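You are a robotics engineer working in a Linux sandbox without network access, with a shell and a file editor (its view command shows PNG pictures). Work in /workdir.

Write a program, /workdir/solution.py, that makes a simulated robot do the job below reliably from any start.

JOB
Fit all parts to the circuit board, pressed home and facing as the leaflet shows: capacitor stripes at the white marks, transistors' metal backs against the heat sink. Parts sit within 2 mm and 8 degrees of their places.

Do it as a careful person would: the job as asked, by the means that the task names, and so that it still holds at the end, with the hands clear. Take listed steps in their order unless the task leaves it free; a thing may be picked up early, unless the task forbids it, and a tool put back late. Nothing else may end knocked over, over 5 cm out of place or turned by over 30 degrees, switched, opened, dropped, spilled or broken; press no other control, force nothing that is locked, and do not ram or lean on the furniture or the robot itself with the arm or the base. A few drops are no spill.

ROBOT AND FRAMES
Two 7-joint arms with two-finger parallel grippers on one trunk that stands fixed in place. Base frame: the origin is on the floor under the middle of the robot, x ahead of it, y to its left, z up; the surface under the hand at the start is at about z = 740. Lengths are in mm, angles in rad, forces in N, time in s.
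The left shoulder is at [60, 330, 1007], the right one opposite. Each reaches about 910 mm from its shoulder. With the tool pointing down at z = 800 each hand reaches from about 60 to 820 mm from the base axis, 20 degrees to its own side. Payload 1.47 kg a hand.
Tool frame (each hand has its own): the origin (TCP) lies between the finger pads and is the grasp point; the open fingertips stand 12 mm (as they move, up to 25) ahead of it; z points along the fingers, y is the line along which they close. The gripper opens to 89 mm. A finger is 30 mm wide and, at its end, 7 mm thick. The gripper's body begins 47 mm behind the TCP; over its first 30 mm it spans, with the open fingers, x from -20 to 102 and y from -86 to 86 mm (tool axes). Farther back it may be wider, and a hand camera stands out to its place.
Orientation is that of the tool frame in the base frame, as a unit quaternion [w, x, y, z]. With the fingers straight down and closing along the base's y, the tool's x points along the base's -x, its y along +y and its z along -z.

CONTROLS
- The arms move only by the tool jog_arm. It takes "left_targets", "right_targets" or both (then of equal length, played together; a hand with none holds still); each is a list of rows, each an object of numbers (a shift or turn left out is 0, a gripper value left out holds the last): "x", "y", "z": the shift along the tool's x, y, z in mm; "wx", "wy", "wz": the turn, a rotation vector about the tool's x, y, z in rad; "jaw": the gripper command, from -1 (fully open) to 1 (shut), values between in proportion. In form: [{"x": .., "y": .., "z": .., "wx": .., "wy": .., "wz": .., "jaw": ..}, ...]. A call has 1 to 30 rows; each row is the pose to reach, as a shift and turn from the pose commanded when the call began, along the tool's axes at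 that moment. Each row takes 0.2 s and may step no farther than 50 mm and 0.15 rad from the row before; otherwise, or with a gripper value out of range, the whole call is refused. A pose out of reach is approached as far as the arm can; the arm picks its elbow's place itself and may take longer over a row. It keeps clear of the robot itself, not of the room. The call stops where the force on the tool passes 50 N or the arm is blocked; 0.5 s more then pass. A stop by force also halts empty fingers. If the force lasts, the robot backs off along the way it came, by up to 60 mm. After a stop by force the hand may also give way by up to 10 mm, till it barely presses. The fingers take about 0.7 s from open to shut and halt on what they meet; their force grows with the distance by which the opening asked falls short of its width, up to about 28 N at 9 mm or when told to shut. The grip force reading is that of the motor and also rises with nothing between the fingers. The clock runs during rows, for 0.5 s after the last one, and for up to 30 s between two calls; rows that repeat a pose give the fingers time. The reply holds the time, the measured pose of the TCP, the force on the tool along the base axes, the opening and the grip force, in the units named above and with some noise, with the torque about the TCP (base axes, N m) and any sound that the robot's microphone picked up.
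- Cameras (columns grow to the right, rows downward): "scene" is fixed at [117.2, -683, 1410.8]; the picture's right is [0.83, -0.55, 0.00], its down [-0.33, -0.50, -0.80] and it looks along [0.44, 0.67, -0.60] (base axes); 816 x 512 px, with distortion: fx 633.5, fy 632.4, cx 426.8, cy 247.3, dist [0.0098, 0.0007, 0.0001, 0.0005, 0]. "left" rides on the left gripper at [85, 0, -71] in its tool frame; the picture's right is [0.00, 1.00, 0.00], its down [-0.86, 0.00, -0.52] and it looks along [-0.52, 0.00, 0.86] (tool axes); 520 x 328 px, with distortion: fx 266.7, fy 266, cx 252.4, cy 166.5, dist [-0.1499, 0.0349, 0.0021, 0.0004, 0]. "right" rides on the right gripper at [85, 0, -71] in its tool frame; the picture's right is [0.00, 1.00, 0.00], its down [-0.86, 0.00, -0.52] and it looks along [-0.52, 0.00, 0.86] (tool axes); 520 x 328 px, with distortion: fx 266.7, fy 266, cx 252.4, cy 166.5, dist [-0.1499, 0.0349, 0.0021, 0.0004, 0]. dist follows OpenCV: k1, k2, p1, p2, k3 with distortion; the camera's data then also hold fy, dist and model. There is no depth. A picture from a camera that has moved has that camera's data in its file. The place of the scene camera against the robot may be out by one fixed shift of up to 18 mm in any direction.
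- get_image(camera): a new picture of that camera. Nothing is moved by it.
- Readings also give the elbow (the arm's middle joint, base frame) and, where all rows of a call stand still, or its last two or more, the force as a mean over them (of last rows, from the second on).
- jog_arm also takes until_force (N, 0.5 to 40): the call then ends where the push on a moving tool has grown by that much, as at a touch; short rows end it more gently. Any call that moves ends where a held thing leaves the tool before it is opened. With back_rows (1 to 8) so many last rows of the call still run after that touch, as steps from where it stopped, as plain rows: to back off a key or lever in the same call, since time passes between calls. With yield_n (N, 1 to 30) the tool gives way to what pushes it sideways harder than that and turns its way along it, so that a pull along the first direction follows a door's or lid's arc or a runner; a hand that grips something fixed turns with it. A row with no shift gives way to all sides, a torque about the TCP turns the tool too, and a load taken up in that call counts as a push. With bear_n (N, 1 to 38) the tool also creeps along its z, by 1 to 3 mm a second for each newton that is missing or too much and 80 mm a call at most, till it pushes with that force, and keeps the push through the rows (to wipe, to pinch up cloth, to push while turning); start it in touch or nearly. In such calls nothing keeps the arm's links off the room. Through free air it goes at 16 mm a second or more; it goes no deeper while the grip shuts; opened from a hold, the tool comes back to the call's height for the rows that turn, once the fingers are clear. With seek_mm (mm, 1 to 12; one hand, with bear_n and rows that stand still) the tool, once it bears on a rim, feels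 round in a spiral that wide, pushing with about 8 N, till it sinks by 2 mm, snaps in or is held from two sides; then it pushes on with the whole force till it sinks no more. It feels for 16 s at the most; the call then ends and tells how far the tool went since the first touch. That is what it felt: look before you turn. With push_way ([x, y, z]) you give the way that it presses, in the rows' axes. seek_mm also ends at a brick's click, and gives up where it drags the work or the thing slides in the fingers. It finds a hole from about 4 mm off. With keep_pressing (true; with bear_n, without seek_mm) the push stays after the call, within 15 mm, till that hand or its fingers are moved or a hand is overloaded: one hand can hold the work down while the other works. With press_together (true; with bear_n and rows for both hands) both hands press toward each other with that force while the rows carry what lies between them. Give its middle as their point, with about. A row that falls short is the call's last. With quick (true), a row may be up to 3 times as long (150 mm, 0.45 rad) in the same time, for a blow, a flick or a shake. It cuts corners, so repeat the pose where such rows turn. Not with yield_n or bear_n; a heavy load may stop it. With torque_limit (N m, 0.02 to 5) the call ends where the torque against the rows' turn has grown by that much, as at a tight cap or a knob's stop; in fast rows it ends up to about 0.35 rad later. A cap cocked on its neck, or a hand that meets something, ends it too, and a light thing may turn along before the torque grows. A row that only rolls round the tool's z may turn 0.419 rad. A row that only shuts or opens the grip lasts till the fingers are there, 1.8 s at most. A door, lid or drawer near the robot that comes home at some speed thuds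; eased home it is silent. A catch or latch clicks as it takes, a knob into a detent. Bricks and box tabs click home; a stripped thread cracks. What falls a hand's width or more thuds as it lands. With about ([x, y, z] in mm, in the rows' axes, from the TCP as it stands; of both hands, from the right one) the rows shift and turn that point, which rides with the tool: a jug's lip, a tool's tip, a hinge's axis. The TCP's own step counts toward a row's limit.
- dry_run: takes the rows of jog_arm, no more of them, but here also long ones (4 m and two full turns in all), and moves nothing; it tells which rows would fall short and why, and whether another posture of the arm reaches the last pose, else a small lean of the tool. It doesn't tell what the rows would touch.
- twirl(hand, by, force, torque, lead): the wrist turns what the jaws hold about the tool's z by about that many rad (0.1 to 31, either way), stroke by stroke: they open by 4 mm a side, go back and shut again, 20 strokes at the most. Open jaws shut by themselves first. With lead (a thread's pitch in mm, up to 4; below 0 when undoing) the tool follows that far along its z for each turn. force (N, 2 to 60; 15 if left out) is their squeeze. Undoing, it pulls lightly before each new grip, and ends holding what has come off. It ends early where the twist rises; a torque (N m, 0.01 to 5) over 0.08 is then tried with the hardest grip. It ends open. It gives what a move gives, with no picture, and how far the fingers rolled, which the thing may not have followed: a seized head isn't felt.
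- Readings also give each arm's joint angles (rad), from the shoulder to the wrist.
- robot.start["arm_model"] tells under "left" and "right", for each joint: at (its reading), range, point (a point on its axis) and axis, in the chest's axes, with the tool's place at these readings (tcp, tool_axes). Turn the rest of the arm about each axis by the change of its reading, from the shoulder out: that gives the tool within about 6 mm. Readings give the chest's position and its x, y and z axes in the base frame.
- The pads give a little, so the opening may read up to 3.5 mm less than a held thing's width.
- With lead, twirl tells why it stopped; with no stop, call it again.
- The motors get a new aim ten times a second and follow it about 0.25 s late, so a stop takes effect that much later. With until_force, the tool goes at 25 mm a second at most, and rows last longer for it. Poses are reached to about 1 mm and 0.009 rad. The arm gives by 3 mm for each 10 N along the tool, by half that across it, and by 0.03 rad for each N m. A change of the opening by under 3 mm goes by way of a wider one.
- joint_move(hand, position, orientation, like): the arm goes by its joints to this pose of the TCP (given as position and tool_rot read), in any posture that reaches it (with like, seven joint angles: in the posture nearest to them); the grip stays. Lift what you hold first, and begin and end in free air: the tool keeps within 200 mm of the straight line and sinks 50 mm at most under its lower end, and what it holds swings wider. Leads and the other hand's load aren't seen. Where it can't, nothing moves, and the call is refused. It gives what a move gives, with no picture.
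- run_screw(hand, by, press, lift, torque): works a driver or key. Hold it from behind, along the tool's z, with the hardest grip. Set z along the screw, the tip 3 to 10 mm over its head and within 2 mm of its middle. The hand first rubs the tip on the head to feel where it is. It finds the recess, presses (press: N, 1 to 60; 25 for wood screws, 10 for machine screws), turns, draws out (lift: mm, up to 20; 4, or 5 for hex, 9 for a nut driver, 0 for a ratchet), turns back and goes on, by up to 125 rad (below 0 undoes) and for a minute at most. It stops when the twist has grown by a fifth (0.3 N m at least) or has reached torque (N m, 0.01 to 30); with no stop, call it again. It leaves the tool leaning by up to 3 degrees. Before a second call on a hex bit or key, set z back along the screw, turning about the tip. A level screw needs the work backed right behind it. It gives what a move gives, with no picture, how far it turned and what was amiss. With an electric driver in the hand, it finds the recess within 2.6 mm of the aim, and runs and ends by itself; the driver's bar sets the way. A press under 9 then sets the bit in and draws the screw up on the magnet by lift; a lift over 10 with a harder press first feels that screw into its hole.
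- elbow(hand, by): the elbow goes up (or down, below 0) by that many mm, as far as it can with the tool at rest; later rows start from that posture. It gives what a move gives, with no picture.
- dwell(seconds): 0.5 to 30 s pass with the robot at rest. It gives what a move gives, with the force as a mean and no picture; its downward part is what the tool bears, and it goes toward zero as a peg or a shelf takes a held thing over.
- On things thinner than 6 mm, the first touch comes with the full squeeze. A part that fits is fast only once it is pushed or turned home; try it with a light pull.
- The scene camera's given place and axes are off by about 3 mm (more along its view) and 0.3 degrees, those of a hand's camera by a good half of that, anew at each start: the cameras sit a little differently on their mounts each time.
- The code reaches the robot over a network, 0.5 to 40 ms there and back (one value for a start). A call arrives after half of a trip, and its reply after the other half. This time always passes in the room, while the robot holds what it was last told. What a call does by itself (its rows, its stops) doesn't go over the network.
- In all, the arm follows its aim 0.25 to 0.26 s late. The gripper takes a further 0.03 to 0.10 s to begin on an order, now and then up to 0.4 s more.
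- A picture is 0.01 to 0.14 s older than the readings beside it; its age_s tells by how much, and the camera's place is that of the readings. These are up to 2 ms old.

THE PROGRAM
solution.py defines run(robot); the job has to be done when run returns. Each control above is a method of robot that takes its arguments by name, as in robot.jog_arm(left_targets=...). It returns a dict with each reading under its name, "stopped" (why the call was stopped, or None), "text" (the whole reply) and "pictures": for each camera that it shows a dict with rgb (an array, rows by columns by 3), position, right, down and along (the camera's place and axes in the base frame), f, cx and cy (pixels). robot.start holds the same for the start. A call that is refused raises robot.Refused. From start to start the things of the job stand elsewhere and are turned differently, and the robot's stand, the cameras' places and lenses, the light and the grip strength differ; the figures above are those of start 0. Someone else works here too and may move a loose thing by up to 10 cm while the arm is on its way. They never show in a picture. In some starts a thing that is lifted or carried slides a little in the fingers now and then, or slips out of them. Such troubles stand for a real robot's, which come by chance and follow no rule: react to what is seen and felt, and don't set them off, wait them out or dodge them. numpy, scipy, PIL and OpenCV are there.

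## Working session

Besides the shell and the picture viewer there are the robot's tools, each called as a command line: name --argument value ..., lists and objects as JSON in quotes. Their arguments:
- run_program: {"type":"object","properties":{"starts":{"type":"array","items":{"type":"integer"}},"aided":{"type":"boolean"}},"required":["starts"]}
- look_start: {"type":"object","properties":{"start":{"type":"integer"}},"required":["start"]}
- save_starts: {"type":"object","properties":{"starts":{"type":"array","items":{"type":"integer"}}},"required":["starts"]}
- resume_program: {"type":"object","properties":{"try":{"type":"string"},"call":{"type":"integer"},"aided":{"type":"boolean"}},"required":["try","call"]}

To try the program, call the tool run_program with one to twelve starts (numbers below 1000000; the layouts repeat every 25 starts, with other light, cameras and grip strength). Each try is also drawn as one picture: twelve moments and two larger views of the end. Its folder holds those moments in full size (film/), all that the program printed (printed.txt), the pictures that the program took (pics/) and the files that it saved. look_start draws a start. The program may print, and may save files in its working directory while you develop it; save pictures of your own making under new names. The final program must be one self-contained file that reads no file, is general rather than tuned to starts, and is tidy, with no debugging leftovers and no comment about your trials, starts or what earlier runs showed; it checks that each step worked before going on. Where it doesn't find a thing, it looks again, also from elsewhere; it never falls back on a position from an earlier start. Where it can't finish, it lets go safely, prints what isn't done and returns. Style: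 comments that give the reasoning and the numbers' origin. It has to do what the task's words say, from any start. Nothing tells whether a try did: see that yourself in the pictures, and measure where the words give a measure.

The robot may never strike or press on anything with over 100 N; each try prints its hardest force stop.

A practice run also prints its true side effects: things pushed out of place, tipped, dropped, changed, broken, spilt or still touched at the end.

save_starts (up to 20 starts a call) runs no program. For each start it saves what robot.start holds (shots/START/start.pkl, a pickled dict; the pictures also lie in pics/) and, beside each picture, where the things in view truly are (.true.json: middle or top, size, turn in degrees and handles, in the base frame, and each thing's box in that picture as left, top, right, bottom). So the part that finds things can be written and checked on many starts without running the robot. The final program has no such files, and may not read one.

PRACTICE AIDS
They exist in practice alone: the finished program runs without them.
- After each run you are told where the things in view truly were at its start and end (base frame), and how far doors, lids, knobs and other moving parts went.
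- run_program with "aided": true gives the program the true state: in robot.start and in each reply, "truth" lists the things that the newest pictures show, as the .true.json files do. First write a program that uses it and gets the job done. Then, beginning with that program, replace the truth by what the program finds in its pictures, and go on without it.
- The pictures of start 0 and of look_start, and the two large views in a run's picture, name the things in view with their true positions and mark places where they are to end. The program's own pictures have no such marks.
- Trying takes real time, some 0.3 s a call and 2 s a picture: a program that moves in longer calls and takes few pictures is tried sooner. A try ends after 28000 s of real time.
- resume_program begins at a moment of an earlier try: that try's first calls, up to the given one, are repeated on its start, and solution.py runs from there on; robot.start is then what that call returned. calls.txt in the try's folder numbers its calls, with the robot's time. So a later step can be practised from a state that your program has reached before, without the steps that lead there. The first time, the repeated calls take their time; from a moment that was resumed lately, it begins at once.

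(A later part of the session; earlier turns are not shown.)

```bash
cd /workdir; cat src/m3*.py src/m4*.py
```

```text
# ---------------------------------------------------------------- pictures

class Picture:
    """A hand camera's picture, with the hands as they stood when it was taken."""

    def __init__(self, shot, arm):
        self.arm, self.shot, self.rgb = arm, shot, shot["rgb"]
        axes = Rotation.from_matrix(np.c_[shot["right"], shot["down"], shot["along"]])
        self.reported = pose(axes.as_matrix(), shot["position"])
        self.hands = np.concatenate([placed(arm.tool, hand_boxes(arm.width)[:FINGER_BOXES]),
                                     placed(arm.other.tool, hand_boxes(arm.other.width))])

    @property
    def eye(self):
        return inv(self.arm.base) @ self.reported @ self.arm.mount

    def project(self, points, eye=None):
        """Pixels of points, by OpenCV's lens model; far outside for what is out of view."""
        eye = self.eye if eye is None else eye
        c = (points - eye[:3, 3]) @ eye[:3, :3]
        depth = np.maximum(c[..., 2], 1e-3)
        x, y = c[..., 0] / depth, c[..., 1] / depth
        r = np.minimum(x * x + y * y, 3)
        s = self.shot
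        k1, k2, p1, p2, k3 = s["dist"]
        g = 1 + r * (k1 + r * (k2 + r * k3))
        u = s["cx"] + s["f"] * (x * g + 2 * p1 * x * y + p2 * (r + 2 * x * x))
        v = s["cy"] + s["fy"] * (y * g + p1 * (r + 2 * y * y) + 2 * p2 * x * y)
        return np.where(r[..., None] < 3, np.stack([u, v], -1), -1000)

    def sample(self, points, how=cv2.INTER_CUBIC):
        """The colours at a grid of points, and which of the points are in the picture."""
        at = self.project(points).astype(np.float32)
        inside = ((at > 1) & (at < np.array(self.rgb.shape[1::-1]) - 2)).all(-1)
        return cv2.remap(self.rgb, at, None, how, borderMode=cv2.BORDER_REPLICATE), inside

    def in_sight(self, points, boxes=()):
        """Which points are in the picture and hidden neither by a hand nor by these boxes."""
        flat, eye = points.reshape(-1, 3), self.eye[:3, 3]
        depth, _ = cast(eye, unit(flat - eye), [*self.hands, *boxes])
        at = self.project(flat)
        inside = ((at > 1) & (at < np.array(self.rgb.shape[1::-1]) - 2)).all(-1)
        return (inside & (depth > norm(flat - eye, axis=1))).reshape(points.shape[:-1])


def level_grid(centre, xs, ys):
    """Points of a level plane: rows go along y, columns along x."""
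    return np.asarray(centre, float) + xs[None, :, None] * X + ys[:, None, None] * Y


def colour_features(rgb):
    """Log brightness, and the logs of red and blue against green, which shade leaves alone.

    The 10 grey levels added keep the grain of dark pixels from looking like colour.
    """
    log = np.log(np.asarray(rgb, np.float32) + 10)
    return np.stack([log.mean(-1), log[..., 0] - log[..., 1], log[..., 2] - log[..., 1]], -1)


def rough_board_poses(picture):
    """Poses of the green patches that have the bare board's size, 130 x 210, nearest first."""
    xs, ys = np.arange(200, 1000, 2.0), np.arange(-500, 500, 2.0)
    rgb, inside = picture.sample(level_grid((0, 0, 0), xs, ys), cv2.INTER_LINEAR)
    f = colour_features(rgb)
    green = (inside & (f[..., 1] < -0.15) & (f[..., 2] < -0.04)).astype(np.uint8)
    green = cv2.morphologyEx(green, cv2.MORPH_CLOSE, np.ones((3, 3), np.uint8))
    green = cv2.morphologyEx(green, cv2.MORPH_OPEN, np.ones((3, 3), np.uint8))
    found = []
    for outline in cv2.findContours(green, cv2.RETR_EXTERNAL, cv2.CHAIN_APPROX_SIMPLE)[0]:
        (i, j), sides, degrees = cv2.minAreaRect(outline)
        if abs(2 * np.sort(sides) - [130, 210]).max() < 30:
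            yaw = rad((degrees + 45) % 90 - 45)
            found.append(pose(turn(yaw * Z), (xs[0] + 2 * i, ys[0] + 2 * j, 0)))
    return sorted(found, key=lambda T: T[0, 3])


def ring_pattern_shift(picture, reach=16):
    """Where the pattern of all rings lies against its expected place, to half a mm."""
    steps = np.arange(-115, 115, 0.5)
    grey = picture.sample(level_grid((0, 0, 0), steps, steps))[0][..., ::2].mean(2).astype(np.uint8)
    bright = np.clip(grey.astype(np.float32) - cv2.medianBlur(grey, 21), 0, 40)
    pattern = np.zeros_like(bright)
    for x, y, r in RINGS:
        d = np.hypot(steps[None] - x, steps[:, None] - y) / r
        pattern += np.select([d < 0.5, d < 1, d < 1.4], [-1, 1, -0.5]).astype(np.float32)
    m = 2 * reach
    i, j = cv2.minMaxLoc(cv2.matchTemplate(bright, pattern[m:-m, m:-m], cv2.TM_CCORR))[3]
    return np.array([i - m, j - m, 0]) / 2


def find_rings(picture, offset, reach):
    """Indices and pixels of the rings that are seen within reach of their expected places."""
    step, indices, pixels = 0.125, [], []
    for k in np.flatnonzero(picture.in_sight(RING_POINTS + offset)):
        r, centre = RINGS[k, 2], RING_POINTS[k] + offset
        near, wide = np.arange(-r - 0.5, r + 0.51, step), np.arange(-r - 0.5 - reach, r + 0.51 + reach, step)
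        d = np.hypot(*np.meshgrid(near, near))
        ring = cv2.GaussianBlur((0.25 + 0.75 * (d < r) - (d < r / 2)).astype(np.float32), (0, 0), 0.3 / step)
        grey = picture.sample(level_grid(centre, wide, wide))[0][..., ::2].mean(2, dtype=np.float32)
        match = cv2.matchTemplate(grey, ring, cv2.TM_CCOEFF_NORMED)
        _, best, _, (i, j) = cv2.minMaxLoc(match)
        if best > 0.65 and 0 < min(i, j) and max(i, j) < len(match) - 1:
            di, dj = ((a - c) / (2 * (a + c - 2 * best) - 1e-9)
                      for a, _, c in (match[j, i - 1:i + 2], match[j - 1:j + 2, i]))
            indices.append(k)
            pixels.append(picture.project(centre + np.array([i + di, j + dj, 0]) * step - reach * (X + Y)))
    return np.array(indices, int), np.array(pixels).reshape(-1, 2)


def calibrate(arm, pictures):
    """Fits the camera's place on its mount and the board's pose to the rings in the pictures.

    Returns the number of pictures that agree with the result. Angles are scaled by the
    200 mm viewing distance, so that all ten unknowns are in mm. A roll of the camera looks
    much like a turn of the board; by the task it is under 0.2 degrees, so it is held small.
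    """
    base, stiffness = arm.base, np.repeat([0.05, 0.4, 2.0], [4, 3, 3])

    def poses(x):
        return base @ pose(turn(x[3] / 200 * Z), x[:3]), pose(turn(x[7:] / 200), x[4:7])

    def errors(x):
        b, m = poses(x)
        return [p.project(RING_POINTS[k], inv(b) @ p.reported @ m) - at for p, k, at in seen]

    def residuals(x):
        return np.r_[np.concatenate(errors(x)).ravel() * weights, stiffness * x]

    x, seen = np.zeros(10), []
    for reach in (2.0, 1.5):
        seen = [(p, *find_rings(p, ring_pattern_shift(p) if reach == 2 else 0, reach)) for p in pictures]
        seen = [s for s in seen if len(s[1]) >= 6]
        if not seen:
            return 0
        weights = 1.0
        for _ in range(4):
            x = gauss_newton(residuals, x, 2)
            weights = 1 / np.hypot(1, np.concatenate(errors(x)).ravel() / 0.5)
        arm.set_frames(*poses(x))
    return sum(np.median(norm(e, axis=1)) < 0.8 for e in errors(x))


def find_leaflet(pictures):
    """The pose of the leaflet's foot: pale paper just inside its outline, wood just outside."""
    foot, side = np.linspace(-200, 200, 21), np.linspace(15, 120, 8)
    inner = [(0, y, 5) for y in foot] + [(0, s * 205, z) for s in (1, -1) for z in side]
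    outer = [(0, y, -6) for y in foot] + [(0, s * 217, z) for s in (1, -1) for z in side]
    points = np.array(inner + outer) @ LEAFLET_LEAN.T
    signs = np.repeat([1.0, -1.0], len(inner))
    maps = []
    for p in pictures:
        f = colour_features(cv2.blur(p.rgb, (3, 3)))
        paper = np.clip((0.3 - abs(f[..., 1]) - abs(f[..., 2])) / 0.1, -1, 1)
        maps.append(paper * (f[..., 0] > np.median(f[..., 0]) - 0.6))  # the dark fingers say nothing

    def poses(x):
        return pose(turn(x[:, 2:] / 200 * Z), np.c_[x[:, :2], np.full(len(x), TABLE)])

    def score(x):
        at = apply(poses(x), points)
        return sum(cv2.remap(m, p.project(at).astype(np.float32), None, cv2.INTER_LINEAR) @ signs
                   for p, m in zip(pictures, maps))

    x = RANDOM.uniform((140, -300, -70), (400, 300, 70), (4000, 3))
    for spread in (25, 12, 6, 3, 1.5):
        best = x[np.argsort(-score(x))[:30]]
        x = np.r_[best, np.repeat(best, 15, 0) + RANDOM.normal(0, spread, (450, 3)) * (0.5, 2, 0.7)]
    scores = score(x)
    return poses(x)[scores.argmax()], scores.max() / len(points)


def colour_balance(pictures):
    """How a camera's colours are off, from the pink foam pads, which are large and plain."""
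    steps = np.arange(-80, 81, 10.0)
    points = np.concatenate([level_grid(pad, steps, steps) for pad in FOAM_PADS])
    pink = np.concatenate([p.sample(points)[0][p.in_sight(points)] for p in pictures])
    return np.median(colour_features(pink), 0) - (5.05, 0.34, 0.05)


# ---------------------------------------------------------------- fitting models to pictures

# How each material looks, fitted to pictures of parts in known poses; all in hundredths.
# First how often it shows fine bright detail. Then its colours in light, in shade and where
# it mirrors the bench, each as: share, the three colour features, the spread in brightness
# and the spread in the other two.
COLOURS = {
    UNKNOWN: (30, "60 480 3 -3 50 10, 40 440 0 -10 80 70"),
    FINGER: (10, "100 370 2 0 35 8"),
    WOOD: (4, "86 465 19 -30 25 5, 12 404 20 -29 41 6, 2 375 29 -43 32 7"),
    MAT: (4, "95 462 -20 13 24 4, 4 384 -19 13 27 6, 1 421 9 6 55 12"),
    FOAM: (4, "93 493 35 5 23 4, 6 410 35 5 27 6, 1 406 5 10 38 9"),
    PCB: (16, "47 425 -76 -47 20 8, 31 438 -52 -38 24 8, 22 482 -22 -21 33 10"),
    STEEL: (4, "88 499 0 -2 34 5, 7 456 -12 8 27 6, 5 425 -31 -21 44 16"),
    BLACK: (19, "61 386 3 -3 46 8, 16 402 30 3 56 6, 10 362 21 -17 48 21, 8 376 -38 -33 48 15, 5 390 -17 12 46 5"),
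    METAL: (40, "42 458 36 2 24 4, 28 471 -3 -9 42 9, 15 429 -31 -29 40 9, 10 406 -59 -43 29 10, 5 478 20 0 24 6"),
    WHITE: (29, "76 503 1 1 29 6, 17 439 4 -7 32 19, 7 452 -6 21 31 9"),
    BLUE: (17, "35 417 -23 54 22 9, 30 408 -1 37 38 13, 23 444 6 12 43 16, 12 359 -65 36 37 28"),
    GREEN: (21, "46 441 -69 -50 29 8, 33 435 -46 -36 47 10, 11 436 -23 -21 47 14, 10 368 -73 -50 27 14"),
    RED: (11, "37 409 94 11 36 6, 27 410 77 7 35 7, 20 420 55 1 51 9, 16 459 31 -3 47 11"),
    YELLOW: (21, "40 472 15 -113 26 9, 25 463 15 -77 39 10, 22 472 9 -30 54 14, 13 423 17 -150 42 13"),
    ORANGE: (16, "44 454 57 -63 21 8, 24 445 46 -38 39 9, 21 423 61 -91 35 11, 11 467 23 -11 50 12"),
    COPPER: (61, "56 435 31 -67 31 15, 35 375 48 -67 37 21, 9 413 18 -17 43 17"),
    GOLD: (9, "58 461 25 -84 23 5, 15 457 21 -67 34 7, 14 441 34 -48 28 19, 9 393 19 -98 26 24, 4 527 7 -46 19 11"),
    FINS: (76, "37 444 23 -63 33 8, 24 392 33 -90 32 12, 22 350 42 -127 26 16, 17 441 24 -39 49 17"),
    PRINT: (89, "94 452 1 -3 44 4, 6 403 4 -6 45 14"),
    PIN: (51, "53 470 2 -4 49 7, 28 467 12 -12 28 11, 13 435 -1 -17 33 24, 6 397 -12 -8 41 32"),
    GILT: (77, "55 448 28 -21 27 7, 26 408 59 -11 28 13, 18 394 21 -10 35 11"),
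}
DETAIL = np.float32([COLOURS[stuff][0] / 100 for stuff in sorted(COLOURS)])
COLOUR_LOW, COLOUR_STEP, COLOUR_BINS = np.array([2.3, -1.6, -2.4]), np.array([0.15, 0.05, 0.05]), (23, 68, 76)


def colour_tables():
    """For each material, how likely each bin of colour features is."""
    f = COLOUR_LOW + COLOUR_STEP * (np.indices(COLOUR_BINS).reshape(3, -1).T + 0.5)
    tables = np.zeros((len(COLOURS), len(f)), np.float32)
    for stuff, (_, rows) in COLOURS.items():
        for share, *mean, shade, hue in np.array([row.split() for row in rows.split(",")], float) / 100:
            tables[stuff] += share / (shade * hue ** 2) * np.exp(-(((f - mean) / (shade, hue, hue)) ** 2).sum(1) / 2)
    return tables


LIKELIHOOD = colour_tables()


class View:
    """A picture round one place, as an ideal camera aimed at it would see it.

    boxes are the known things, which hide a part or are its background. Poses are reckoned
    in frame; for a part in the fingers that is the holder's tool frame.
    """

    def __init__(self, picture, centre, radius, boxes, frame=np.eye(4), zoom=1.25, other_arm=False):
        eye = picture.eye
        place, distance = eye[:3, 3], norm(centre - eye[:3, 3])
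        camera = pose(facing(centre - place, eye[:3, 0]), place)
        self.camera = inv(frame) @ camera
        self.drift = frame[:3, :3].T * other_arm  # how an error between the arms' frames would move it
        self.focal = zoom * picture.shot["f"]
        self.half = int(self.focal * min(1.0, radius / distance))
        rays = self.rays()
        slant, rays = np.float32(rays[..., 2]), np.float32(rays @ camera[:3, :3].T)
        rgb, inside = picture.sample(place + rays)
        self.rgb = cv2.GaussianBlur(np.float32(rgb), (0, 0), 0.6)
        self.features = colour_features(rgb) - picture.arm.balance
        bins = ((self.features - COLOUR_LOW) / COLOUR_STEP).astype(int)
        self.bins = np.ravel_multi_index(bins.reshape(-1, 3).T, COLOUR_BINS, mode="clip")
        # Bright detail under 4.5 mm wide: print, fins and pins. Steps between plain areas don't count.
        size = 2 * int(2.25 * self.focal / distance + 0.5) + 1
        fine = cv2.morphologyEx(cv2.GaussianBlur(np.float32(self.features[..., 0]), (0, 0), 0.6),
                                cv2.MORPH_TOPHAT, np.ones((size, size), np.uint8))
        self.detail = np.clip(cv2.dilate(fine, np.ones((3, 3), np.uint8)).ravel() / 0.2 - 0.5, 0, 1)
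        # One ray serves four pixels, to save time.
        reach, stuff = (a.reshape(self.half + 1, -1).repeat(2, 0).repeat(2, 1)[1:, 1:]
                        for a in cast(place, rays[::2, ::2].reshape(-1, 3), [*picture.hands, *boxes]))
        self.depth, self.stuff = reach * slant * inside, stuff.ravel()
        self.nearest = cv2.erode(self.depth, np.ones((5, 5), np.uint8))
        # The sides and feet of the bench's steps lie in deep shade, so black means nothing there.
        points = (place + rays * reach[..., None]).reshape(-1, 3)
        crevice = support(points, RIMS) > points[:, 2] + 1
        self.background = (0.75 * self.likelihood(self.stuff) + crevice * self.likelihood(BLACK) + 0.002
                           + 0.25 * self.likelihood(np.c_[[UNKNOWN, WOOD, MAT, FOAM]]).mean(0))
        self.cache = {}

    def rays(self):
        """Each pixel's line of sight, in the camera's axes."""
        steps = np.arange(-self.half, self.half + 1) / self.focal
        return unit(level_grid(Z, steps, steps))

    def likelihood(self, stuff):
        return LIKELIHOOD[stuff, self.bins] * (1 - DETAIL[stuff] + (2 * DETAIL[stuff] - 1) * self.detail)

    def evidence(self, kind):
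        """Per material and pixel, the log odds of the part against the background (about -3 to 3)."""
        if kind not in self.cache:
            own = self.likelihood(np.c_[kind.materials])
            self.cache = {kind: np.float32(np.log(own / (self.background + 0.05 * own.sum(0)) + 0.04))}
< truncated lines 280-307 >
... (depth < view.depth.ravel()[at] + 3)).sum(1)
    return total / len(views)


def jiggle(kind, T, by_mm, by_rad):
    """The poses, each shifted and turned about the part's middle at random."""
    middle = apply(T, kind.middle)
    spin = RANDOM.normal(0, by_rad, middle.shape)
    spin[:, [0, 2]] *= min(1, 25 / kind.radius)  # a long part's ends would swing far
    R = T[:, :3, :3] @ turn(spin)
    return pose(R, middle + RANDOM.normal(0, by_mm, middle.shape) - R @ kind.middle)


def climb(kind, T, score, schedule):
    """Improves each pose by random steps; schedule rows are (poses kept, step in mm, step in rad)."""
    value = score(T)
    for keep, by_mm, by_rad in schedule:
        order = np.argsort(-value)[:keep]
        T, value = T[order], value[order]
        trial = jiggle(kind, np.repeat(T, 16, 0), by_mm, by_rad).reshape(len(T), 16, 4, 4)
        values = score(trial.reshape(-1, 4, 4)).reshape(len(T), 16)
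        better = np.flatnonzero(values.max(1) > value)
        T[better], value[better] = trial[better, values[better].argmax(1)], values[better].max(1)
    return T[np.argsort(-value)]


def difference(kind, A, B):
    """How far the part's corners lie apart at most between two poses that look different."""
    return min(norm(apply(A, kind.corners) - apply(B @ W, kind.corners), axis=1).max() for W in kind.ways)


def visible_edges(kind, T, view):
    """The rows of kind.edges that show in a view: outlines, and creases of over 20 degrees."""
    eye = view.eye_from(T)
    e = kind.edges
    to = eye - e[:, :3]
    a, b = (to * e[:, 6:9]).sum(1) > 0, (to * e[:, 9:12]).sum(1) > 0
    e = e[(a != b) | (a & b & ((e[:, 6:9] * e[:, 9:12]).sum(1) < 0.94))]
    u, v, depth = view.project(e[:, :3], T)
    e = e[depth < view.nearest.ravel()[view.pixel(u, v)] + 2.5]
    return e[~kind.hidden(e[:, :3], eye)]


def match_edges(edges, T, view, reach):
    """Looks across each edge for a step in colour within reach pixels.

    Returns the points, the way across, how far that way the step lies (mm), how clear it
    is (0 to 1) and the size of a pixel there.
    """
    points = apply(T, edges[:, :3])
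    across = unit(np.cross(edges[:, 3:6] @ T[:3, :3].T, points - view.camera[:3, 3]))
    flat = (across @ view.camera[:3, :3])[:, :2]
    n = unit(flat)
    d, line = np.arange(-reach - 1.5, reach + 1.51, 0.5), 0
    for along in (-0.68, 0.68, 0):  # on the heat sink these lie a third of a fin apart, which evens the fins out
        u, v, depth = view.project(edges[:, :3] + along * edges[:, 3:6] * edges[:, 12:], T)
        line += cv2.remap(view.rgb, np.float32(u[:, None] + d * n[:, :1]), np.float32(v[:, None] + d * n[:, 1:]),
                          cv2.INTER_LINEAR, borderMode=cv2.BORDER_REPLICATE) / 3
    step = norm(line[:, 4:] - line[:, :-4], axis=2)
    contrast = (step / (norm(line[:, 4:] + line[:, :-4], axis=2) / 2 + 60))[:, 1:-1]
    before, here, after = step[:, :-2], step[:, 1:-1], step[:, 2:]
    offset = d[3:-3] + 0.25 * (after - before) / np.maximum(2 * here - before - after, 1e-6)
    clear = contrast ** 2 / (contrast ** 2 + 0.1 ** 2) * (here >= before) * (here > after)
    k = np.arange(len(edges)), (clear * np.exp(-(d[3:-3] / reach) ** 2)).argmax(1)
    size = depth / view.focal * norm(flat, axis=1)
    return points, across, np.clip(offset[k], -reach - 1, reach + 1) * size, clear[k], size


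def refine(kind, T, views, reaches=(4, 3, 3, 2, 2, 2), prior=None):
    """Moves a pose till the model's edges lie on the pictures' edges.

    The unknowns are a shift, a turn about the middle, and an offset between the arms' frames,
    which is seen where the holder has turned between pictures. prior(T) may add weighted
    errors that should be 0. Returns the pose and the views, moved by that offset.
    """
    views, drift = [copy.copy(v) for v in views], np.zeros(3)
    for k, reach in enumerate(reaches):
        if k % 3 == 0:
            edges = [visible_edges(kind, T, v) for v in views]
        middle = apply(T, kind.middle)

        def moved(x):
            return shift(middle + x[:3]) @ pose(turn(x[3:6])) @ shift(-middle) @ T

        H = np.diag([0.3] * 3 + [30.0] * 3 + [1.0] * 3)  # damping; the arms' frames agree to about 1 mm
        g = np.r_[np.zeros(6), -drift]
        for view, e in zip(views, edges):
            if len(e):
                points, across, miss, clear, size = match_edges(e, T, view, reach)
                J = np.c_[across, np.cross(points - middle, across), -across @ view.drift]
                w = 1.5 * e[:, 12] * clear / (1 + (miss / (0.4 * reach * size)) ** 2)
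                H += J.T @ (J * w[:, None])
                g += J.T @ (w * miss)
        if prior:
            r = prior(T)
            J = np.array([(prior(moved(1e-4 * e)) - r) / 1e-4 for e in np.eye(9)]).T
            H, g = H + J.T @ J, g - J.T @ r
        x = np.linalg.solve(H, g)
        T, drift = moved(x), drift + x[6:]
        for view in views:
            view.camera = shift(view.drift @ x[6:]) @ view.camera
    return T, views


class Fit:
    """A pose and how well the pictures bear it out.

    colour: the mean log odds over the area in sight. outline: the share of edges that are found.
    quality: over 1 for a part that is there. Black is common in shade, so it is never strong evidence.
    """

    def __init__(self, kind, T, views):
        self.pose, self.views = T, views
        odds, area, found, length = np.zeros((4, len(views)))
        for i, view in enumerate(views):
            eye = view.eye_from(T)
            w = kind.areas * (unit(eye - kind.points) * kind.normals).sum(1)
            u, v, depth = view.project(kind.points, T)
            at = view.pixel(u, v)
            k = np.flatnonzero((w > 0) & (depth < view.depth.ravel()[at] + 1.5))
            k = k[~kind.hidden(kind.points[k], eye)]
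            odds[i], area[i] = view.evidence(kind)[kind.layers[k], at[k]] @ w[k], w[k].sum()
            e = visible_edges(kind, T, view)
            if len(e):
                _, _, miss, clear, size = match_edges(e, T, view, 2)
                found[i], length[i] = e[:, 12] @ (clear * np.exp(-(miss / size / 1.3) ** 2)), e[:, 12].sum()
        self.colours = odds / (area + 20)
        self.colour, self.outline = odds.sum() / (area.sum() + 20), found.sum() / (length.sum() + 10)
        self.quality = self.outline / 0.35 - 0.6 * max(0, (0.6 if kind.stuff == BLACK else 1.3) - self.colour)
        self.score = (odds.sum() + 4 * (found.sum() - 0.3 * length.sum())) / len(views)


SURE = 80.0  # a pose that leads its lookalikes by this score is beyond doubt


def best_fit(kind, T, views, seeds, doubt, prior=None):
    """The best pose near one of these, or one of its lookalikes; it also tells its lead over the others.

    seeds are poses that are likely as they stand. doubt(T) tells how unlikely poses are of
    themselves, as a share of the part's area.
    """
    fits = []

    def score(S):
        return quick_scores(kind, S, views) - kind.areas.sum() * doubt(S)

    def judge(S, views):
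        fit = Fit(kind, S, views)
        fit.score -= kind.areas.sum() * doubt(S[None])[0]
        return fit

    def consider(poses, count):
        starts = []
        for S in poses:
            if len(starts) < count and all(difference(kind, S, other) > 3 for other in starts + [f.pose for f in fits]):
                starts.append(S)
        fits.extend(judge(*refine(kind, S, views, prior=prior)) for S in starts)
        return max(fits, key=lambda f: f.score)

    T = np.concatenate([T, np.reshape(list(seeds) * 3, (-1, 4, 4))])
    consider(climb(kind, T, score, [(60, 3, 0.2), (40, 2.5, 0.15), (30, 2, 0.12), (20, 1.5, 0.1),
                                    (16, 1, 0.07), (12, 1, 0.06), (8, 0.7, 0.04)]), 4)
    best = consider(seeds, len(seeds))
    best = consider(climb(kind, best.pose @ kind.lookalikes, score, [(24, 1, 0.05), (12, 0.7, 0.04)]), 3)
    # Turned about where it is, the body scores the same, so that pins and marks alone decide.
    alike = best.pose @ kind.lookalikes
    fits += [judge(S, best.views) for S in alike[np.argsort(-score(alike))[:5]]]
    fits.append(judge(*refine(kind, max(fits, key=lambda f: f.score).pose, views, prior=prior)))
    best = max(fits, key=lambda f: f.score)
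    best.lead = min([best.score - f.score for f in fits if difference(kind, f.pose, best.pose) > 8] + [np.inf])
    return best


def fit_on_bench(kind, centre, views, spread, seeds=()):
    """Fits a part that rests on the bench near centre."""
    outer = kind.points[kind.few[::3]]

    def doubt(T):
        # Nothing floats, and nothing sinks in but pins, into the foam or the board.
        points = apply(T, outer)
        floor = support(points)
        over = points[..., 2] - floor
        sunk = np.where((outer[:, 2] < 0) & (floor > MAT_TOP), 0, -over).max(1)
        return 0.05 * np.maximum(sunk - 2, 0) + 0.01 * np.maximum(over.min(1) - 3, 0)

    # Most parts rest on a face; some lean on an edge of the tray or of a foam pad.
    level = (turn(rad(np.arange(0, 90, 10))[:, None] * Z)[:, None] @ CUBE_TURNS).reshape(-1, 3, 3)
    R = np.r_[level, level, level, Rotation.random(600, RANDOM).as_matrix()]
    if kind.radius > 50:  # the heat sink does not stand on end
        R = np.tile(R[abs(R[:, 2, 1]) < 0.3], (3, 1, 1))
    return best_fit(kind, jiggle(kind, pose(R, centre - R @ kind.middle), spread, 0.05), views, seeds, doubt)


def colour_votes(kinds, pictures, boxes):
    """Places above the bench, and for each kind how clearly the pictures show each of its looks there."""
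    grid = level_grid((0, 0, 0), np.arange(-220, 320, 4.0), np.arange(-540, 540, 4.0)).reshape(-1, 3)
    grid = np.concatenate([grid + (support(grid) + height)[:, None] * Z for height in (4, 11, 18, 24)])
    totals, count = [np.zeros((len(kind.looks), len(grid))) for kind in kinds], 3  # a few pictures may agree by chance
    for picture in pictures:
        view = View(picture, apply(picture.eye, 300 * Z), np.inf, boxes, zoom=0.9)
        u, v, depth = view.project(grid, np.eye(4))
        at = view.pixel(u, v)
        weight = (1 < depth) * (depth < view.nearest.ravel()[at] + 3) * (330 / np.maximum(depth, 330)) ** 3
        count = count + weight
        # The fingers, the leaflet's drawings and the room have all sorts of colours.
        gaudy = np.isin(view.stuff, (UNKNOWN, FINGER, WHITE))
        for total, kind in zip(totals, kinds):
            size = int(view.focal / 300 * kind.boxes[0, 3, :3].prod() ** (1 / 3))  # the part's core, from 300 mm
            for row, odds in zip(total, np.where(gaudy, -1.5, view.evidence(kind)[kind.looks])):
                # No picture votes against a place: it may show the part edge on, or from its other side.
                row += weight * np.maximum(0.5 + cv2.blur(odds.reshape(view.depth.shape), (size, size)).ravel()[at], 0)
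    return grid, [total / count for total in totals]


def best_views(pictures, place, radius, boxes, count=4):
    """Views of a place from those pictures that show it largest and from the most different sides."""
    pictures = [p for p in pictures if p.in_sight(place + 12 * AROUND[100::10], boxes).mean() > 0.6]
    rays = np.array([place - p.eye[:3, 3] for p in pictures]).reshape(-1, 3)
    chosen = spread_out(unit(rays), norm(rays, axis=1) / 80, count, enough=0.6)
    return [View(pictures[k], place, radius, boxes) for k in sorted(set(chosen))]


def locate(kind, place, pictures, boxes, spread=3.0, seeds=()):
    """The best fit of a part that rests near a place, or None where no picture shows the place."""
    fit = None
    for _ in range(3):
        views = best_views(pictures, place, kind.radius + 14 + 2 * spread, boxes)
        if not views:
            break
        fit = fit_on_bench(kind, place, views, spread, seeds)
        moved, place, seeds = norm(apply(fit.pose, kind.middle) - place), apply(fit.pose, kind.middle), [fit.pose]
        # The views may have cut the part off; and the right colour with a poor outline asks for a wider search.
        if fit.colour < -0.5 or moved < 12 and (fit.outline > 0.4 or fit.colour < 0):
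            break
        spread = max(spread, 6)
    return fit


def find_parts(wanted, pictures, boxes, least=0.8, blanks=()):
    """Yields parts in pictures of the bench, up to as many as wanted gives for each kind.

    boxes are the known things, blanks places that needn't be tried, least the quality asked for.
    The kinds that are hardest to mistake go first; what they cover is then accounted for.
    """
    found = []

    def known():
        return np.concatenate([boxes] + [part.boxes() for part in found])

    def is_free(kind, T):
        """Whether a part could be there, beside the known things, whose boxes are on the large side."""
        cores = np.array([kind.boxes[:1], kind.boxes[:1]])
        cores[1, 0, 3, :3] = 0
        return (gaps(placed(T, cores), known()) > (-10, 0.5)).all()

    def fits(kind, grid, looks):
        """Fits at the places with the most votes; those that leave some doubt come last."""
        doubtful, tried = [], list(blanks)
        for votes in looks:
            # Shadows and gaps draw votes for black, and now and then pass for a small black part.
            rank, (tries, sure) = votes.copy(), (22, 1.45) if kind.stuff == BLACK else (9, 1.2)
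            while tries > 0:
                near = np.flatnonzero(votes > 0.1)
                for place in tried:
                    near = near[norm(grid[near] - place, axis=1) > 16]
                for part in found:
                    off = abs(apply(inv(part.pose), grid[near]) - part.kind.middle) - part.kind.boxes[0, 3, :3]
                    near = near[off.max(1) > 4]
                if not len(near):
                    break
                tried.append(grid[near[rank[near].argmax()]])
                fit = locate(kind, tried[-1], pictures, known(), kind.radius / 5)
                tries -= 1 if fit else 0.25
                if fit and fit.quality > sure and len(fit.views) > 1:
                    yield fit
                elif fit and fit.quality > least:
                    doubtful.append(fit)
                else:  # false votes come in crowds, as from the shadows between fitted parts
                    rank[norm(grid - tried[-1], axis=1) < 90] *= 0.85
        yield from sorted(doubtful, key=lambda f: -f.quality * len(f.views) ** 0.3)

    for colours in ((FINS, BLUE, GREEN), (YELLOW, ORANGE, RED, COPPER), (BLACK,)):
        kinds = sorted((k for k in wanted if wanted[k] and k.stuff in colours),
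                       key=lambda k: (colours.index(k.stuff), -k.radius))
        grid, votes = colour_votes(kinds, pictures if kinds else [], known())
        for kind, own in zip(kinds, votes):
            for fit in itertools.islice((f for f in fits(kind, grid, own) if is_free(kind, f.pose)), wanted[kind]):
                found.append(Part(kind, fit.pose))
                found[-1].fit = fit
                yield found[-1]
```

```bash
cd /workdir; cat dev/ed.py dev/fin.py dev/drops.py dev/lg.py dev/pr.py | head -120; free -m
```

```text
def sub(f,*pairs):
    f=__import__('glob').glob('/workdir/src/'+f+'*.py')[0] if f[0]=='m' else '/workdir/dev/'+f
    s=open(f).read()
    for a,b in pairs:
        assert s.count(a)==1,(f,a,s.count(a))
        s=s.replace(a,b)
    open(f,'w').write(s)
def between(f,start,end,new):
    f=__import__('glob').glob('/workdir/src/'+f+'*.py')[0] if f[0]=='m' else '/workdir/dev/'+f
    s=open(f).read(); a=s.index(start); b=s.index(end,a) if end else len(s)
    open(f,'w').write(s[:a]+new+s[b:])
# fin.py TRY : the last true pose of each part that is near its home, against that home
import sys,glob,numpy as np
sys.path.insert(0,'/workdir/dev')
from res import items
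from lib import *
NAMES={'power transistor':'transistor','heat sink':'heat sink','capacitor':'capacitor','relay':'relay','choke coil':'choke','screw terminal':'terminal','yellow blade fuse':'yellow fuse','orange blade fuse':'orange fuse','logic card':'logic card'}
K={k.name:k for k in kinds_in_order()}
for d in sorted(glob.glob(f'/workdir/runs/{sys.argv[1]}_start*'),key=lambda s:int(s.split('start')[1])):
    last={}; F=None
    for p in items(d+'/pics.pkl'):
        fx=[t for t in p['truth'] if 'fixt' in t['name']]
        if not fx: continue
        F=pose(turn(rad(fx[0]['yaw']+90)*Z),np.array(fx[0]['centre'])+[0,0,4])
        for t in p['truth']:
            if t['name'] not in NAMES: continue
            k=K[NAMES[t['name']]]; c=(k.corners.max(0)+k.corners.min(0))/2
            for i,h in enumerate(k.homes):
                e=apply(inv(F),t['centre'])-apply(h,c)
                if norm(e)<9: last[k.name,i]=(e,(t['yaw']-fx[0]['yaw']+180)%360-180,t['tilt'])
    s=''
    for k in K.values():
        for i in range(len(k.homes)):
            if (k.name,i) not in last: s+=f' {k.name[:2]}{i+1}:--'; continue
            e,y,t=last[k.name,i]
            if len(k.ways)>1: y=(y+90)%180-90
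            s+=f" {k.name[:2]}{i+1}:{norm(e):.1f}/{np.hypot(y,t):.0f}"+(f"!{e.round(1)}y{y:.0f}" if norm(e)>2 or np.hypot(y,t)>5 else '')
    print(d.split('start')[1],None if F is None else F[:2,3],s.replace('. ',' '))
import sys,re,glob
for f in sorted(glob.glob(f'/workdir/runs/{sys.argv[1]}_*/log.txt')):
    now=''; held=0; n=0; out=[]; t0=None; g=''; w=''
    for l in open(f):
        s=' '.join(l.split()); t=s.split()[0] if s else ''
        if not t.isdigit(): continue
        t=int(t); m=re.search(r'#### ([a-z ]+\d)',s)
        if m: now=m[1][:5]+m[1][-1]
        if re.match(r'\d+ (pick_up|hand_over)',s): gg=re.search(r'w\S+ cost\S+',s)[0]+' '+re.search(r'tip\[.*?\]',s)[0].replace('. ',' ').replace('.]',']').replace('[ ','[')
        if re.match(r'\d+ (pick_up|hand_over|inspect|press_home|lay_down)',s): st=s.split()[1]
        if '= close_on' in s:
            if t0 is not None: held+=t-t0
            t0=t; g=gg; w=s.split()[4]; n+=1; first=st
        if ('press_home True' in s or 'lay_down' in s) and t0 is not None: held+=t-t0; t0=None
        if 'DROP' in s:
            out.append(f"   {t} {now} {st} +{t-(t0 or t)}s {s.split()[2][:5]} {g} w{w} at{re.search(r'array.(.*?\])',s)[1].replace('.','').replace(' ','')}")
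            if t0 is not None: held+=t-t0; t0=None
    print(f.split('/')[3],'grasps',n,'held',held,'s drops',len(out))
    if len(sys.argv)>2 and f.split('/')[3].split('start')[1] in sys.argv[2:]: print('\n'.join(out))
# lg.py run from to : compact log
import sys,re
L=open(f'/workdir/runs/{sys.argv[1]}/log.txt').read().split('\n'); a,b=float(sys.argv[2]),float(sys.argv[3]); out=[]
for l in L:
    m=re.match(r'\s*(\d+) (.*)',l)
    if not m or not a<=int(m[1])<=b: continue
    s=' '.join(m[2].split())
    if s in('let_go','recover','= find_parts','check_fitted') or re.search(r'F \[.*\]$',s) and len(sys.argv)<5: continue
    s=re.sub(r'stopped in row \d+ \(\w+ hand\): ','',s); s=s.replace('; the commanded pose is now the measured one','').replace('jog_arm ','').replace('it sank and bears again, or is held from two sides','SANK').replace('. ',' ').replace('.]',']').replace('[ ','[').replace('= ','').replace('still_there','st')
    print(m[1],s[:200])
# pr.py TRY [kinds]: compact press logs
import sys,re,glob
for f in sorted(glob.glob(f'/workdir/runs/{sys.argv[1]}_*/log.txt')):
    print('==',f.split('/')[3]); now=''; cur=None
    for l in open(f):
        s=' '.join(l.split()); m=re.search(r'#### ([a-z ]+\d)',s)
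        if m: now=m[1][:5]+m[1][-1]
        if len(sys.argv)>2 and not any(now.startswith(k) for k in sys.argv[2:]): continue
        if re.match(r'\d+ press_home',s): cur=f"{s.split()[0]} {now} {s.split()[2][0]}{s.split()[3][4:]}:"; t=int(s.split()[0]); continue
        if cur is None: continue
        m=re.search(r'jog_arm \w+ F \[(.*?)\](?: M \[(.*?)\] (\S+) (seek)?)? ?w \S+ \[(.*?)\](.*)',s)
        if m:
            z=m[5].split()[-1]; F=[round(float(x)) for x in m[1].split(',')]
            if m[3]: cur+=f" {m[4] or 'b'}{m[3]}({int(s.split()[0])-t}s {F[0]},{F[1]},{F[2]})@{z}"
            elif 'FORCE' in m[6] or 'snap' in m[6]: cur+=f" F@{z}"
            cur+='SNAP'*('snap' in m[6])+'sank'*('sank' in m[6])+(' "'+m[6][-90:]+'"' if m[3] and m[6].strip() and 'sank' not in m[6] and 'snap' not in m[6] else '')
            t=int(s.split()[0])
        m=re.search(r'TRUE \[(.*?)\] yaw(\S+) tilt(\S+)',s)
        if m: cur+=f"[{m[1].split()[-1]}t{m[3]}]"
        if '= press_home' in s: print(cur,s.split('press_home ')[1].replace('. ',' ')); cur=None
               total        used        free      shared  buff/cache   available
Mem:            3987         381        3173          13         680        3605
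Swap:              0           0           0
```

```bash
cd /workdir; export OMP_NUM_THREADS=1 OPENBLAS_NUM_THREADS=1; python3 dev/drops.py 017 0 1 2 3 4 5 6 7 9 10 11 12; python3 dev/drops.py 018 2 3 5 6 7 10 11
```

```text
017_start0 grasps 26 held 951 s drops 0

017_start1 grasps 38 held 2175 s drops 0

017_start10 grasps 29 held 1199 s drops 4
   632 capac1 press_home +31s joint w25.0 cost4.3 tip[-0 -0 24] w24.5 at[4,174,3]
   1056 relay1 inspect +13s joint w27.4 cost4.3 tip[-7.3 0 -5.5] w27.9 at[27,-245,3]
   1110 relay1 inspect +14s joint w27.4 cost4.6 tip[0 0 7] w27.8 at[40,-250,3]
   1474 termi1 press_home +40s jog_a w26.0 cost4.1 tip[-0.8 0 13.7] w26.1 at[-54,88,10]
017_start11 grasps 50 held 739 s drops 39
   214 trans2 inspect +16s joint w5.0 cost0.7 tip[0 -0 8.5] w4.8 at[40,197,3]
   357 trans3 pick_up +4s jog_a w5.0 cost0.7 tip[0 -0 8.5] w5.0 at[-20,325,3]
   626 heat 1 pick_up +3s jog_a w37.6 cost5.8 tip[-7.4 36 18.8] w38.1 at[147,212,-20]
   817 capac1 pick_up +2s jog_a w25.0 cost0.6 tip[0 0 3.3] w24.4 at[49,-215,3]
   857 capac1 pick_up +3s jog_a w25.0 cost0.7 tip[0 -0 3.3] w24.3 at[37,-226,3]
   897 capac1 pick_up +2s jog_a w25.0 cost0.6 tip[0 -0 3.3] w24.9 at[18,-228,3]
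   936 capac1 pick_up +3s jog_a w25.0 cost0.6 tip[0 -0 3.3] w24.7 at[5,-233,3]
   970 capac1 pick_up +3s jog_a w25.0 cost0.6 tip[0 -0 3.3] w24.6 at[-12,-238,3]
   1011 capac1 pick_up +3s jog_a w25.0 cost0.6 tip[0 0 3.3] w25.0 at[-18,-231,3]
   1056 capac1 pick_up +3s jog_a w25.0 cost0.7 tip[0 0 3.3] w24.8 at[-28,-228,3]
   1100 capac1 pick_up +3s jog_a w25.0 cost0.6 tip[0 -0 3.3] w24.6 at[-38,-226,3]
   1139 capac1 pick_up +3s jog_a w25.0 cost0.6 tip[0 0 3.3] w24.7 at[-53,-227,3]
   1178 capac1 pick_up +3s jog_a w25.0 cost0.6 tip[0 -0 3.3] w24.4 at[-68,-231,3]
   1217 capac1 lay_down +0s joint w25.0 cost0.6 tip[0 -0 3.3] w24.6 at[-64,-267,3]
   1255 capac1 pick_up +3s jog_a w25.0 cost0.6 tip[0 -0 3.3] w24.7 at[-83,-242,3]
   1297 capac2 lay_down +0s joint w25.0 cost0.6 tip[0 -0 3.3] w24.7 at[-38,-249,3]
   1332 capac2 pick_up +3s jog_a w25.0 cost0.6 tip[0 0 3.3] w24.6 at[-76,-237,3]
   1374 capac2 pick_up +3s jog_a w25.0 cost0.7 tip[0 0 3.3] w24.9 at[-83,-239,3]
   1413 capac2 pick_up +2s jog_a w25.0 cost0.7 tip[0 -0 3.3] w24.8 at[-84,-237,3]
   1452 capac2 pick_up +2s jog_a w25.0 cost0.6 tip[0 0 3.3] w24.8 at[-75,-238,3]
   1494 capac2 pick_up +3s jog_a w25.0 cost0.6 tip[0 -0 3.3] w24.3 at[-87,-237,3]
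   1527 capac2 pick_up +3s jog_a w25.0 cost0.6 tip[0 -0 3.3] w24.9 at[-86,-237,3]
   1565 capac2 pick_up +3s jog_a w25.0 cost0.6 tip[0 -0 3.3] w24.8 at[-88,-239,3]
   1602 capac2 pick_up +3s jog_a w25.0 cost0.6 tip[0 0 3.3] w24.2 at[-81,-232,3]
   1645 capac2 pick_up +3s jog_a w25.0 cost0.6 tip[0 0 3.3] w24.7 at[-83,-230,3]
   1684 capac2 pick_up +3s jog_a w25.0 cost0.6 tip[0 -0 3.3] w24.7 at[-88,-234,3]
   1723 capac2 pick_up +3s jog_a w25.0 cost0.6 tip[0 0 3.3] w24.6 at[-82,-231,3]
   1763 capac3 pick_up +3s jog_a w25.0 cost0.7 tip[0 -0 10] w24.8 at[-76,-224,3]
   1801 capac3 pick_up +2s jog_a w25.0 cost0.6 tip[0 0 3.3] w25.1 at[-77,-228,3]
   1843 capac3 pick_up +3s jog_a w25.0 cost0.7 tip[0 -0 3.3] w25.1 at[-75,-221,3]
   1883 capac3 pick_up +3s jog_a w25.0 cost0.7 tip[0 -0 3.3] w25.0 at[-69,-214,3]
   1922 capac3 pick_up +2s jog_a w25.0 cost0.6 tip[0 0 3.3] w24.2 at[-79,-205,3]
   1965 capac3 pick_up +3s jog_a w25.0 cost0.6 tip[0 0 3.3] w24.4 at[-81,-195,3]
   2007 capac3 pick_up +3s jog_a w25.0 cost0.6 tip[0 -0 3.3] w24.8 at[-87,-187,3]
   2053 capac3 pick_up +3s jog_a w25.0 cost0.7 tip[0 -0 3.3] w24.9 at[-91,-181,3]
   2095 capac3 pick_up +3s jog_a w25.0 cost0.6 tip[0 -0 3.3] w24.9 at[-104,-182,3]
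   2130 capac3 pick_up +2s jog_a w25.0 cost0.6 tip[0 -0 3.3] w24.8 at[-115,-185,-9]
   2171 capac3 pick_up +3s jog_a w25.0 cost0.6 tip[0 -0 3.3] w24.0 at[-127,-185,-9]
   2213 capac3 pick_up +3s jog_a w25.0 cost0.6 tip[0 0 3.3] w25.6 at[-135,-181,-9]
017_start12 grasps 25 held 966 s drops 0

017_start2 grasps 29 held 1312 s drops 3
   883 relay1 inspect +16s joint w27.4 cost0.5 tip[0 -0 3.5] w28.1 at[-10,-194,3]
   1210 termi1 hand_over +26s joint w26.0 cost5.0 tip[3 0 -8.5] w25.9 at[40,250,3]
   1428 termi2 inspect +42s joint w26.0 cost4.3 tip[-0.8 0 13.7] w25.9 at[-11,193,3]
017_start3 grasps 52 held 3025 s drops 14
   158 trans1 press_home +22s joint w5.0 cost0.7 tip[0 -0 8.5] w5.2 at[54,177,3]
   216 trans1 hand_over +27s joint w16.0 cost6.7 tip[-0.2 0 -5 ] w16.3 at[41,195,3]
   266 trans1 inspect +12s joint w16.0 cost6.7 tip[-0.2 0 -5 ] w16.2 at[25,244,3]
   308 trans1 inspect +6s joint w16.0 cost6.3 tip[0.9 0 -5 ] w16.3 at[57,250,3]
   355 trans1 inspect +15s joint w16.0 cost6.4 tip[0.9 0 -5 ] w16.0 at[55,239,3]
   1885 relay1 inspect +40s joint w27.4 cost0.5 tip[0 -0 3.5] w27.9 at[40,-256,3]
   2145 relay1 lay_down +0s joint w27.4 cost3.4 tip[0 0 12.5] w27.9 at[-93,290,3]
   2196 relay1 hand_over +21s joint w27.4 cost4.3 tip[0 7.3 -5.5] w28.0 at[33,250,3]
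   2272 relay1 inspect +8s joint w27.4 cost3.6 tip[-0 0 15.5] w27.9 at[24,227,3]
   2521 relay1 inspect +14s joint w27.4 cost0.5 tip[0 0 3.5] w27.9 at[41,-257,3]
   2607 relay1 hand_over +21s jog_a w27.4 cost4.4 tip[7.3 0 -5.5] w28.3 at[40,-251,3]
   3711 choke1 inspect +18s joint w12.6 cost3.4 tip[0 -0 16.5] w13.3 at[40,-251,3]
   3999 choke1 inspect +42s joint w12.6 cost3.4 tip[0 -0 16.5] w13.5 at[40,-251,3]
   4087 choke1 inspect +17s joint w12.6 cost3.3 tip[0 -0 10.3] w13.5 at[40,-251,3]
017_start4 grasps 21 held 801 s drops 0

017_start5 grasps 42 held 3227 s drops 12
   135 trans1 pick_up +3s jog_a w5.0 cost0.7 tip[0 -0 8.5] w5.0 at[-19,236,3]
   956 relay1 inspect +59s joint w27.4 cost0.5 tip[0 -0 3.5] w27.9 at[-9,-196,3]
   1522 relay1 inspect +10s joint w27.4 cost2.0 tip[0 -0 3.5] w28.2 at[40,250,3]
   1778 relay1 press_home +78s jog_a w27.4 cost3.4 tip[-0 0 12.5] w27.7 at[-2,-82,20]
   1865 relay1 inspect +8s joint w27.4 cost7.1 tip[-1.7 0 13.9] w27.9 at[39,196,3]
   2760 relay1 inspect +147s joint w27.4 cost3.5 tip[0 -0 3.5] w28.6 at[40,-197,3]
   2976 choke1 press_home +158s joint w12.6 cost3.3 tip[0 -0 13.5] w13.1 at[40,-197,3]
   3557 choke1 pick_up +3s jog_a w26.0 cost10.6 tip[4 0 -5.5] w24.0 at[40,-197,3]
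   3735 choke1 inspect +116s joint w12.6 cost3.4 tip[0 -0 16.5] w13.4 at[40,-197,3]
   3866 choke1 inspect +61s joint w12.6 cost3.4 tip[0 -0 16.5] w13.0 at[40,-197,3]
   3914 choke1 inspect +13s joint w26.0 cost4.6 tip[-4 0 -5.5] w24.2 at[40,-197,3]
   4496 choke1 press_home +171s joint w12.6 cost3.3 tip[0 -0 13.5] w13.2 at[40,-197,3]
017_start6 grasps 26 held 993 s drops 2
   579 capac1 inspect +11s joint w25.0 cost3.4 tip[0 0 15] w24.7 at[39,-252,3]
   2538 termi2 inspect +14s joint w26.0 cost4.8 tip[-10.5 0 11.1] w25.9 at[32,198,3]
017_start7 grasps 20 held 1163 s drops 2
   524 heat 1 press_home +55s joint w19.4 cost4.2 tip[0 0 28.6] w19.9 at[-143,-328,-9]
   1227 relay1 press_home +164s joint w27.4 cost3.5 tip[0 0 15.5] w28.0 at[-145,209,-9]
017_start9 grasps 14 held 553 s drops 3
   912 relay1 press_home +20s joint w27.4 cost1.0 tip[-1.5 0 6.8] w27.9 at[-7,-128,-9]
   953 relay1 inspect +8s joint w27.4 cost1.9 tip[0 -1.5 6.8] w28.2 at[36,-240,3]
   1076 relay1 inspect +58s joint w27.4 cost3.8 tip[0 0 15.5] w28.4 at[2,-178,3]
018_start10 grasps 6 held 263 s drops 0

018_start11 grasps 12 held 69 s drops 12
   38 capac1 pick_up +5s jog_a w25.0 cost0.6 tip[0 -0 3.3] w24.8 at[54,-215,3]
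   76 capac1 pick_up +5s jog_a w25.0 cost0.6 tip[0 0 3.3] w24.8 at[50,-212,3]
   116 capac1 pick_up +5s jog_a w25.0 cost0.6 tip[0 0 3.3] w24.5 at[48,-216,3]
   157 capac1 pick_up +7s jog_a w25.0 cost0.6 tip[0 0 3.3] w24.9 at[45,-214,3]
   201 capac1 pick_up +5s jog_a w25.0 cost0.7 tip[0 0 3.3] w24.4 at[42,-214,3]
   240 capac1 pick_up +7s jog_a w25.0 cost0.6 tip[0 -0 3.3] w24.8 at[41,-219,3]
   282 capac1 pick_up +5s jog_a w25.0 cost0.6 tip[0 -0 3.3] w24.3 at[37,-222,3]
   320 capac1 pick_up +6s jog_a w25.0 cost0.6 tip[0 0 3.3] w24.1 at[35,-222,3]
   361 capac1 pick_up +6s jog_a w25.0 cost0.6 tip[0 0 3.3] w24.4 at[29,-221,3]
   401 capac1 pick_up +7s jog_a w25.0 cost0.6 tip[0 -0 3.3] w24.9 at[30,-224,3]
   439 capac1 pick_up +6s jog_a w25.0 cost0.6 tip[0 -0 3.3] w24.8 at[22,-228,3]
   476 capac1 pick_up +5s jog_a w25.0 cost0.6 tip[0 0 3.3] w24.8 at[21,-227,3]
018_start2 grasps 5 held 213 s drops 0

018_start3 grasps 13 held 430 s drops 4
   38 relay1 inspect +6s joint w27.4 cost0.6 tip[0 -0 8.5] w27.9 at[30,-252,3]
   123 relay1 inspect +20s joint w27.4 cost3.6 tip[0 0 15.5] w28.0 at[37,-196,3]
   210 relay1 inspect +17s joint w27.4 cost3.4 tip[-0 0 12.5] w28.1 at[-8,-196,3]
   527 orang1 hand_over +22s joint w29.0 cost5.2 tip[1.2 0 -8.5] w29.6 at[29,-197,3]
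018_start5 grasps 8 held 289 s drops 1
   129 yello1 inspect +12s joint w29.0 cost5.5 tip[3.1 0 -9.1] w29.1 at[57,-240,3]
018_start6 grasps 6 held 242 s drops 0

018_start7 grasps 7 held 284 s drops 0
```

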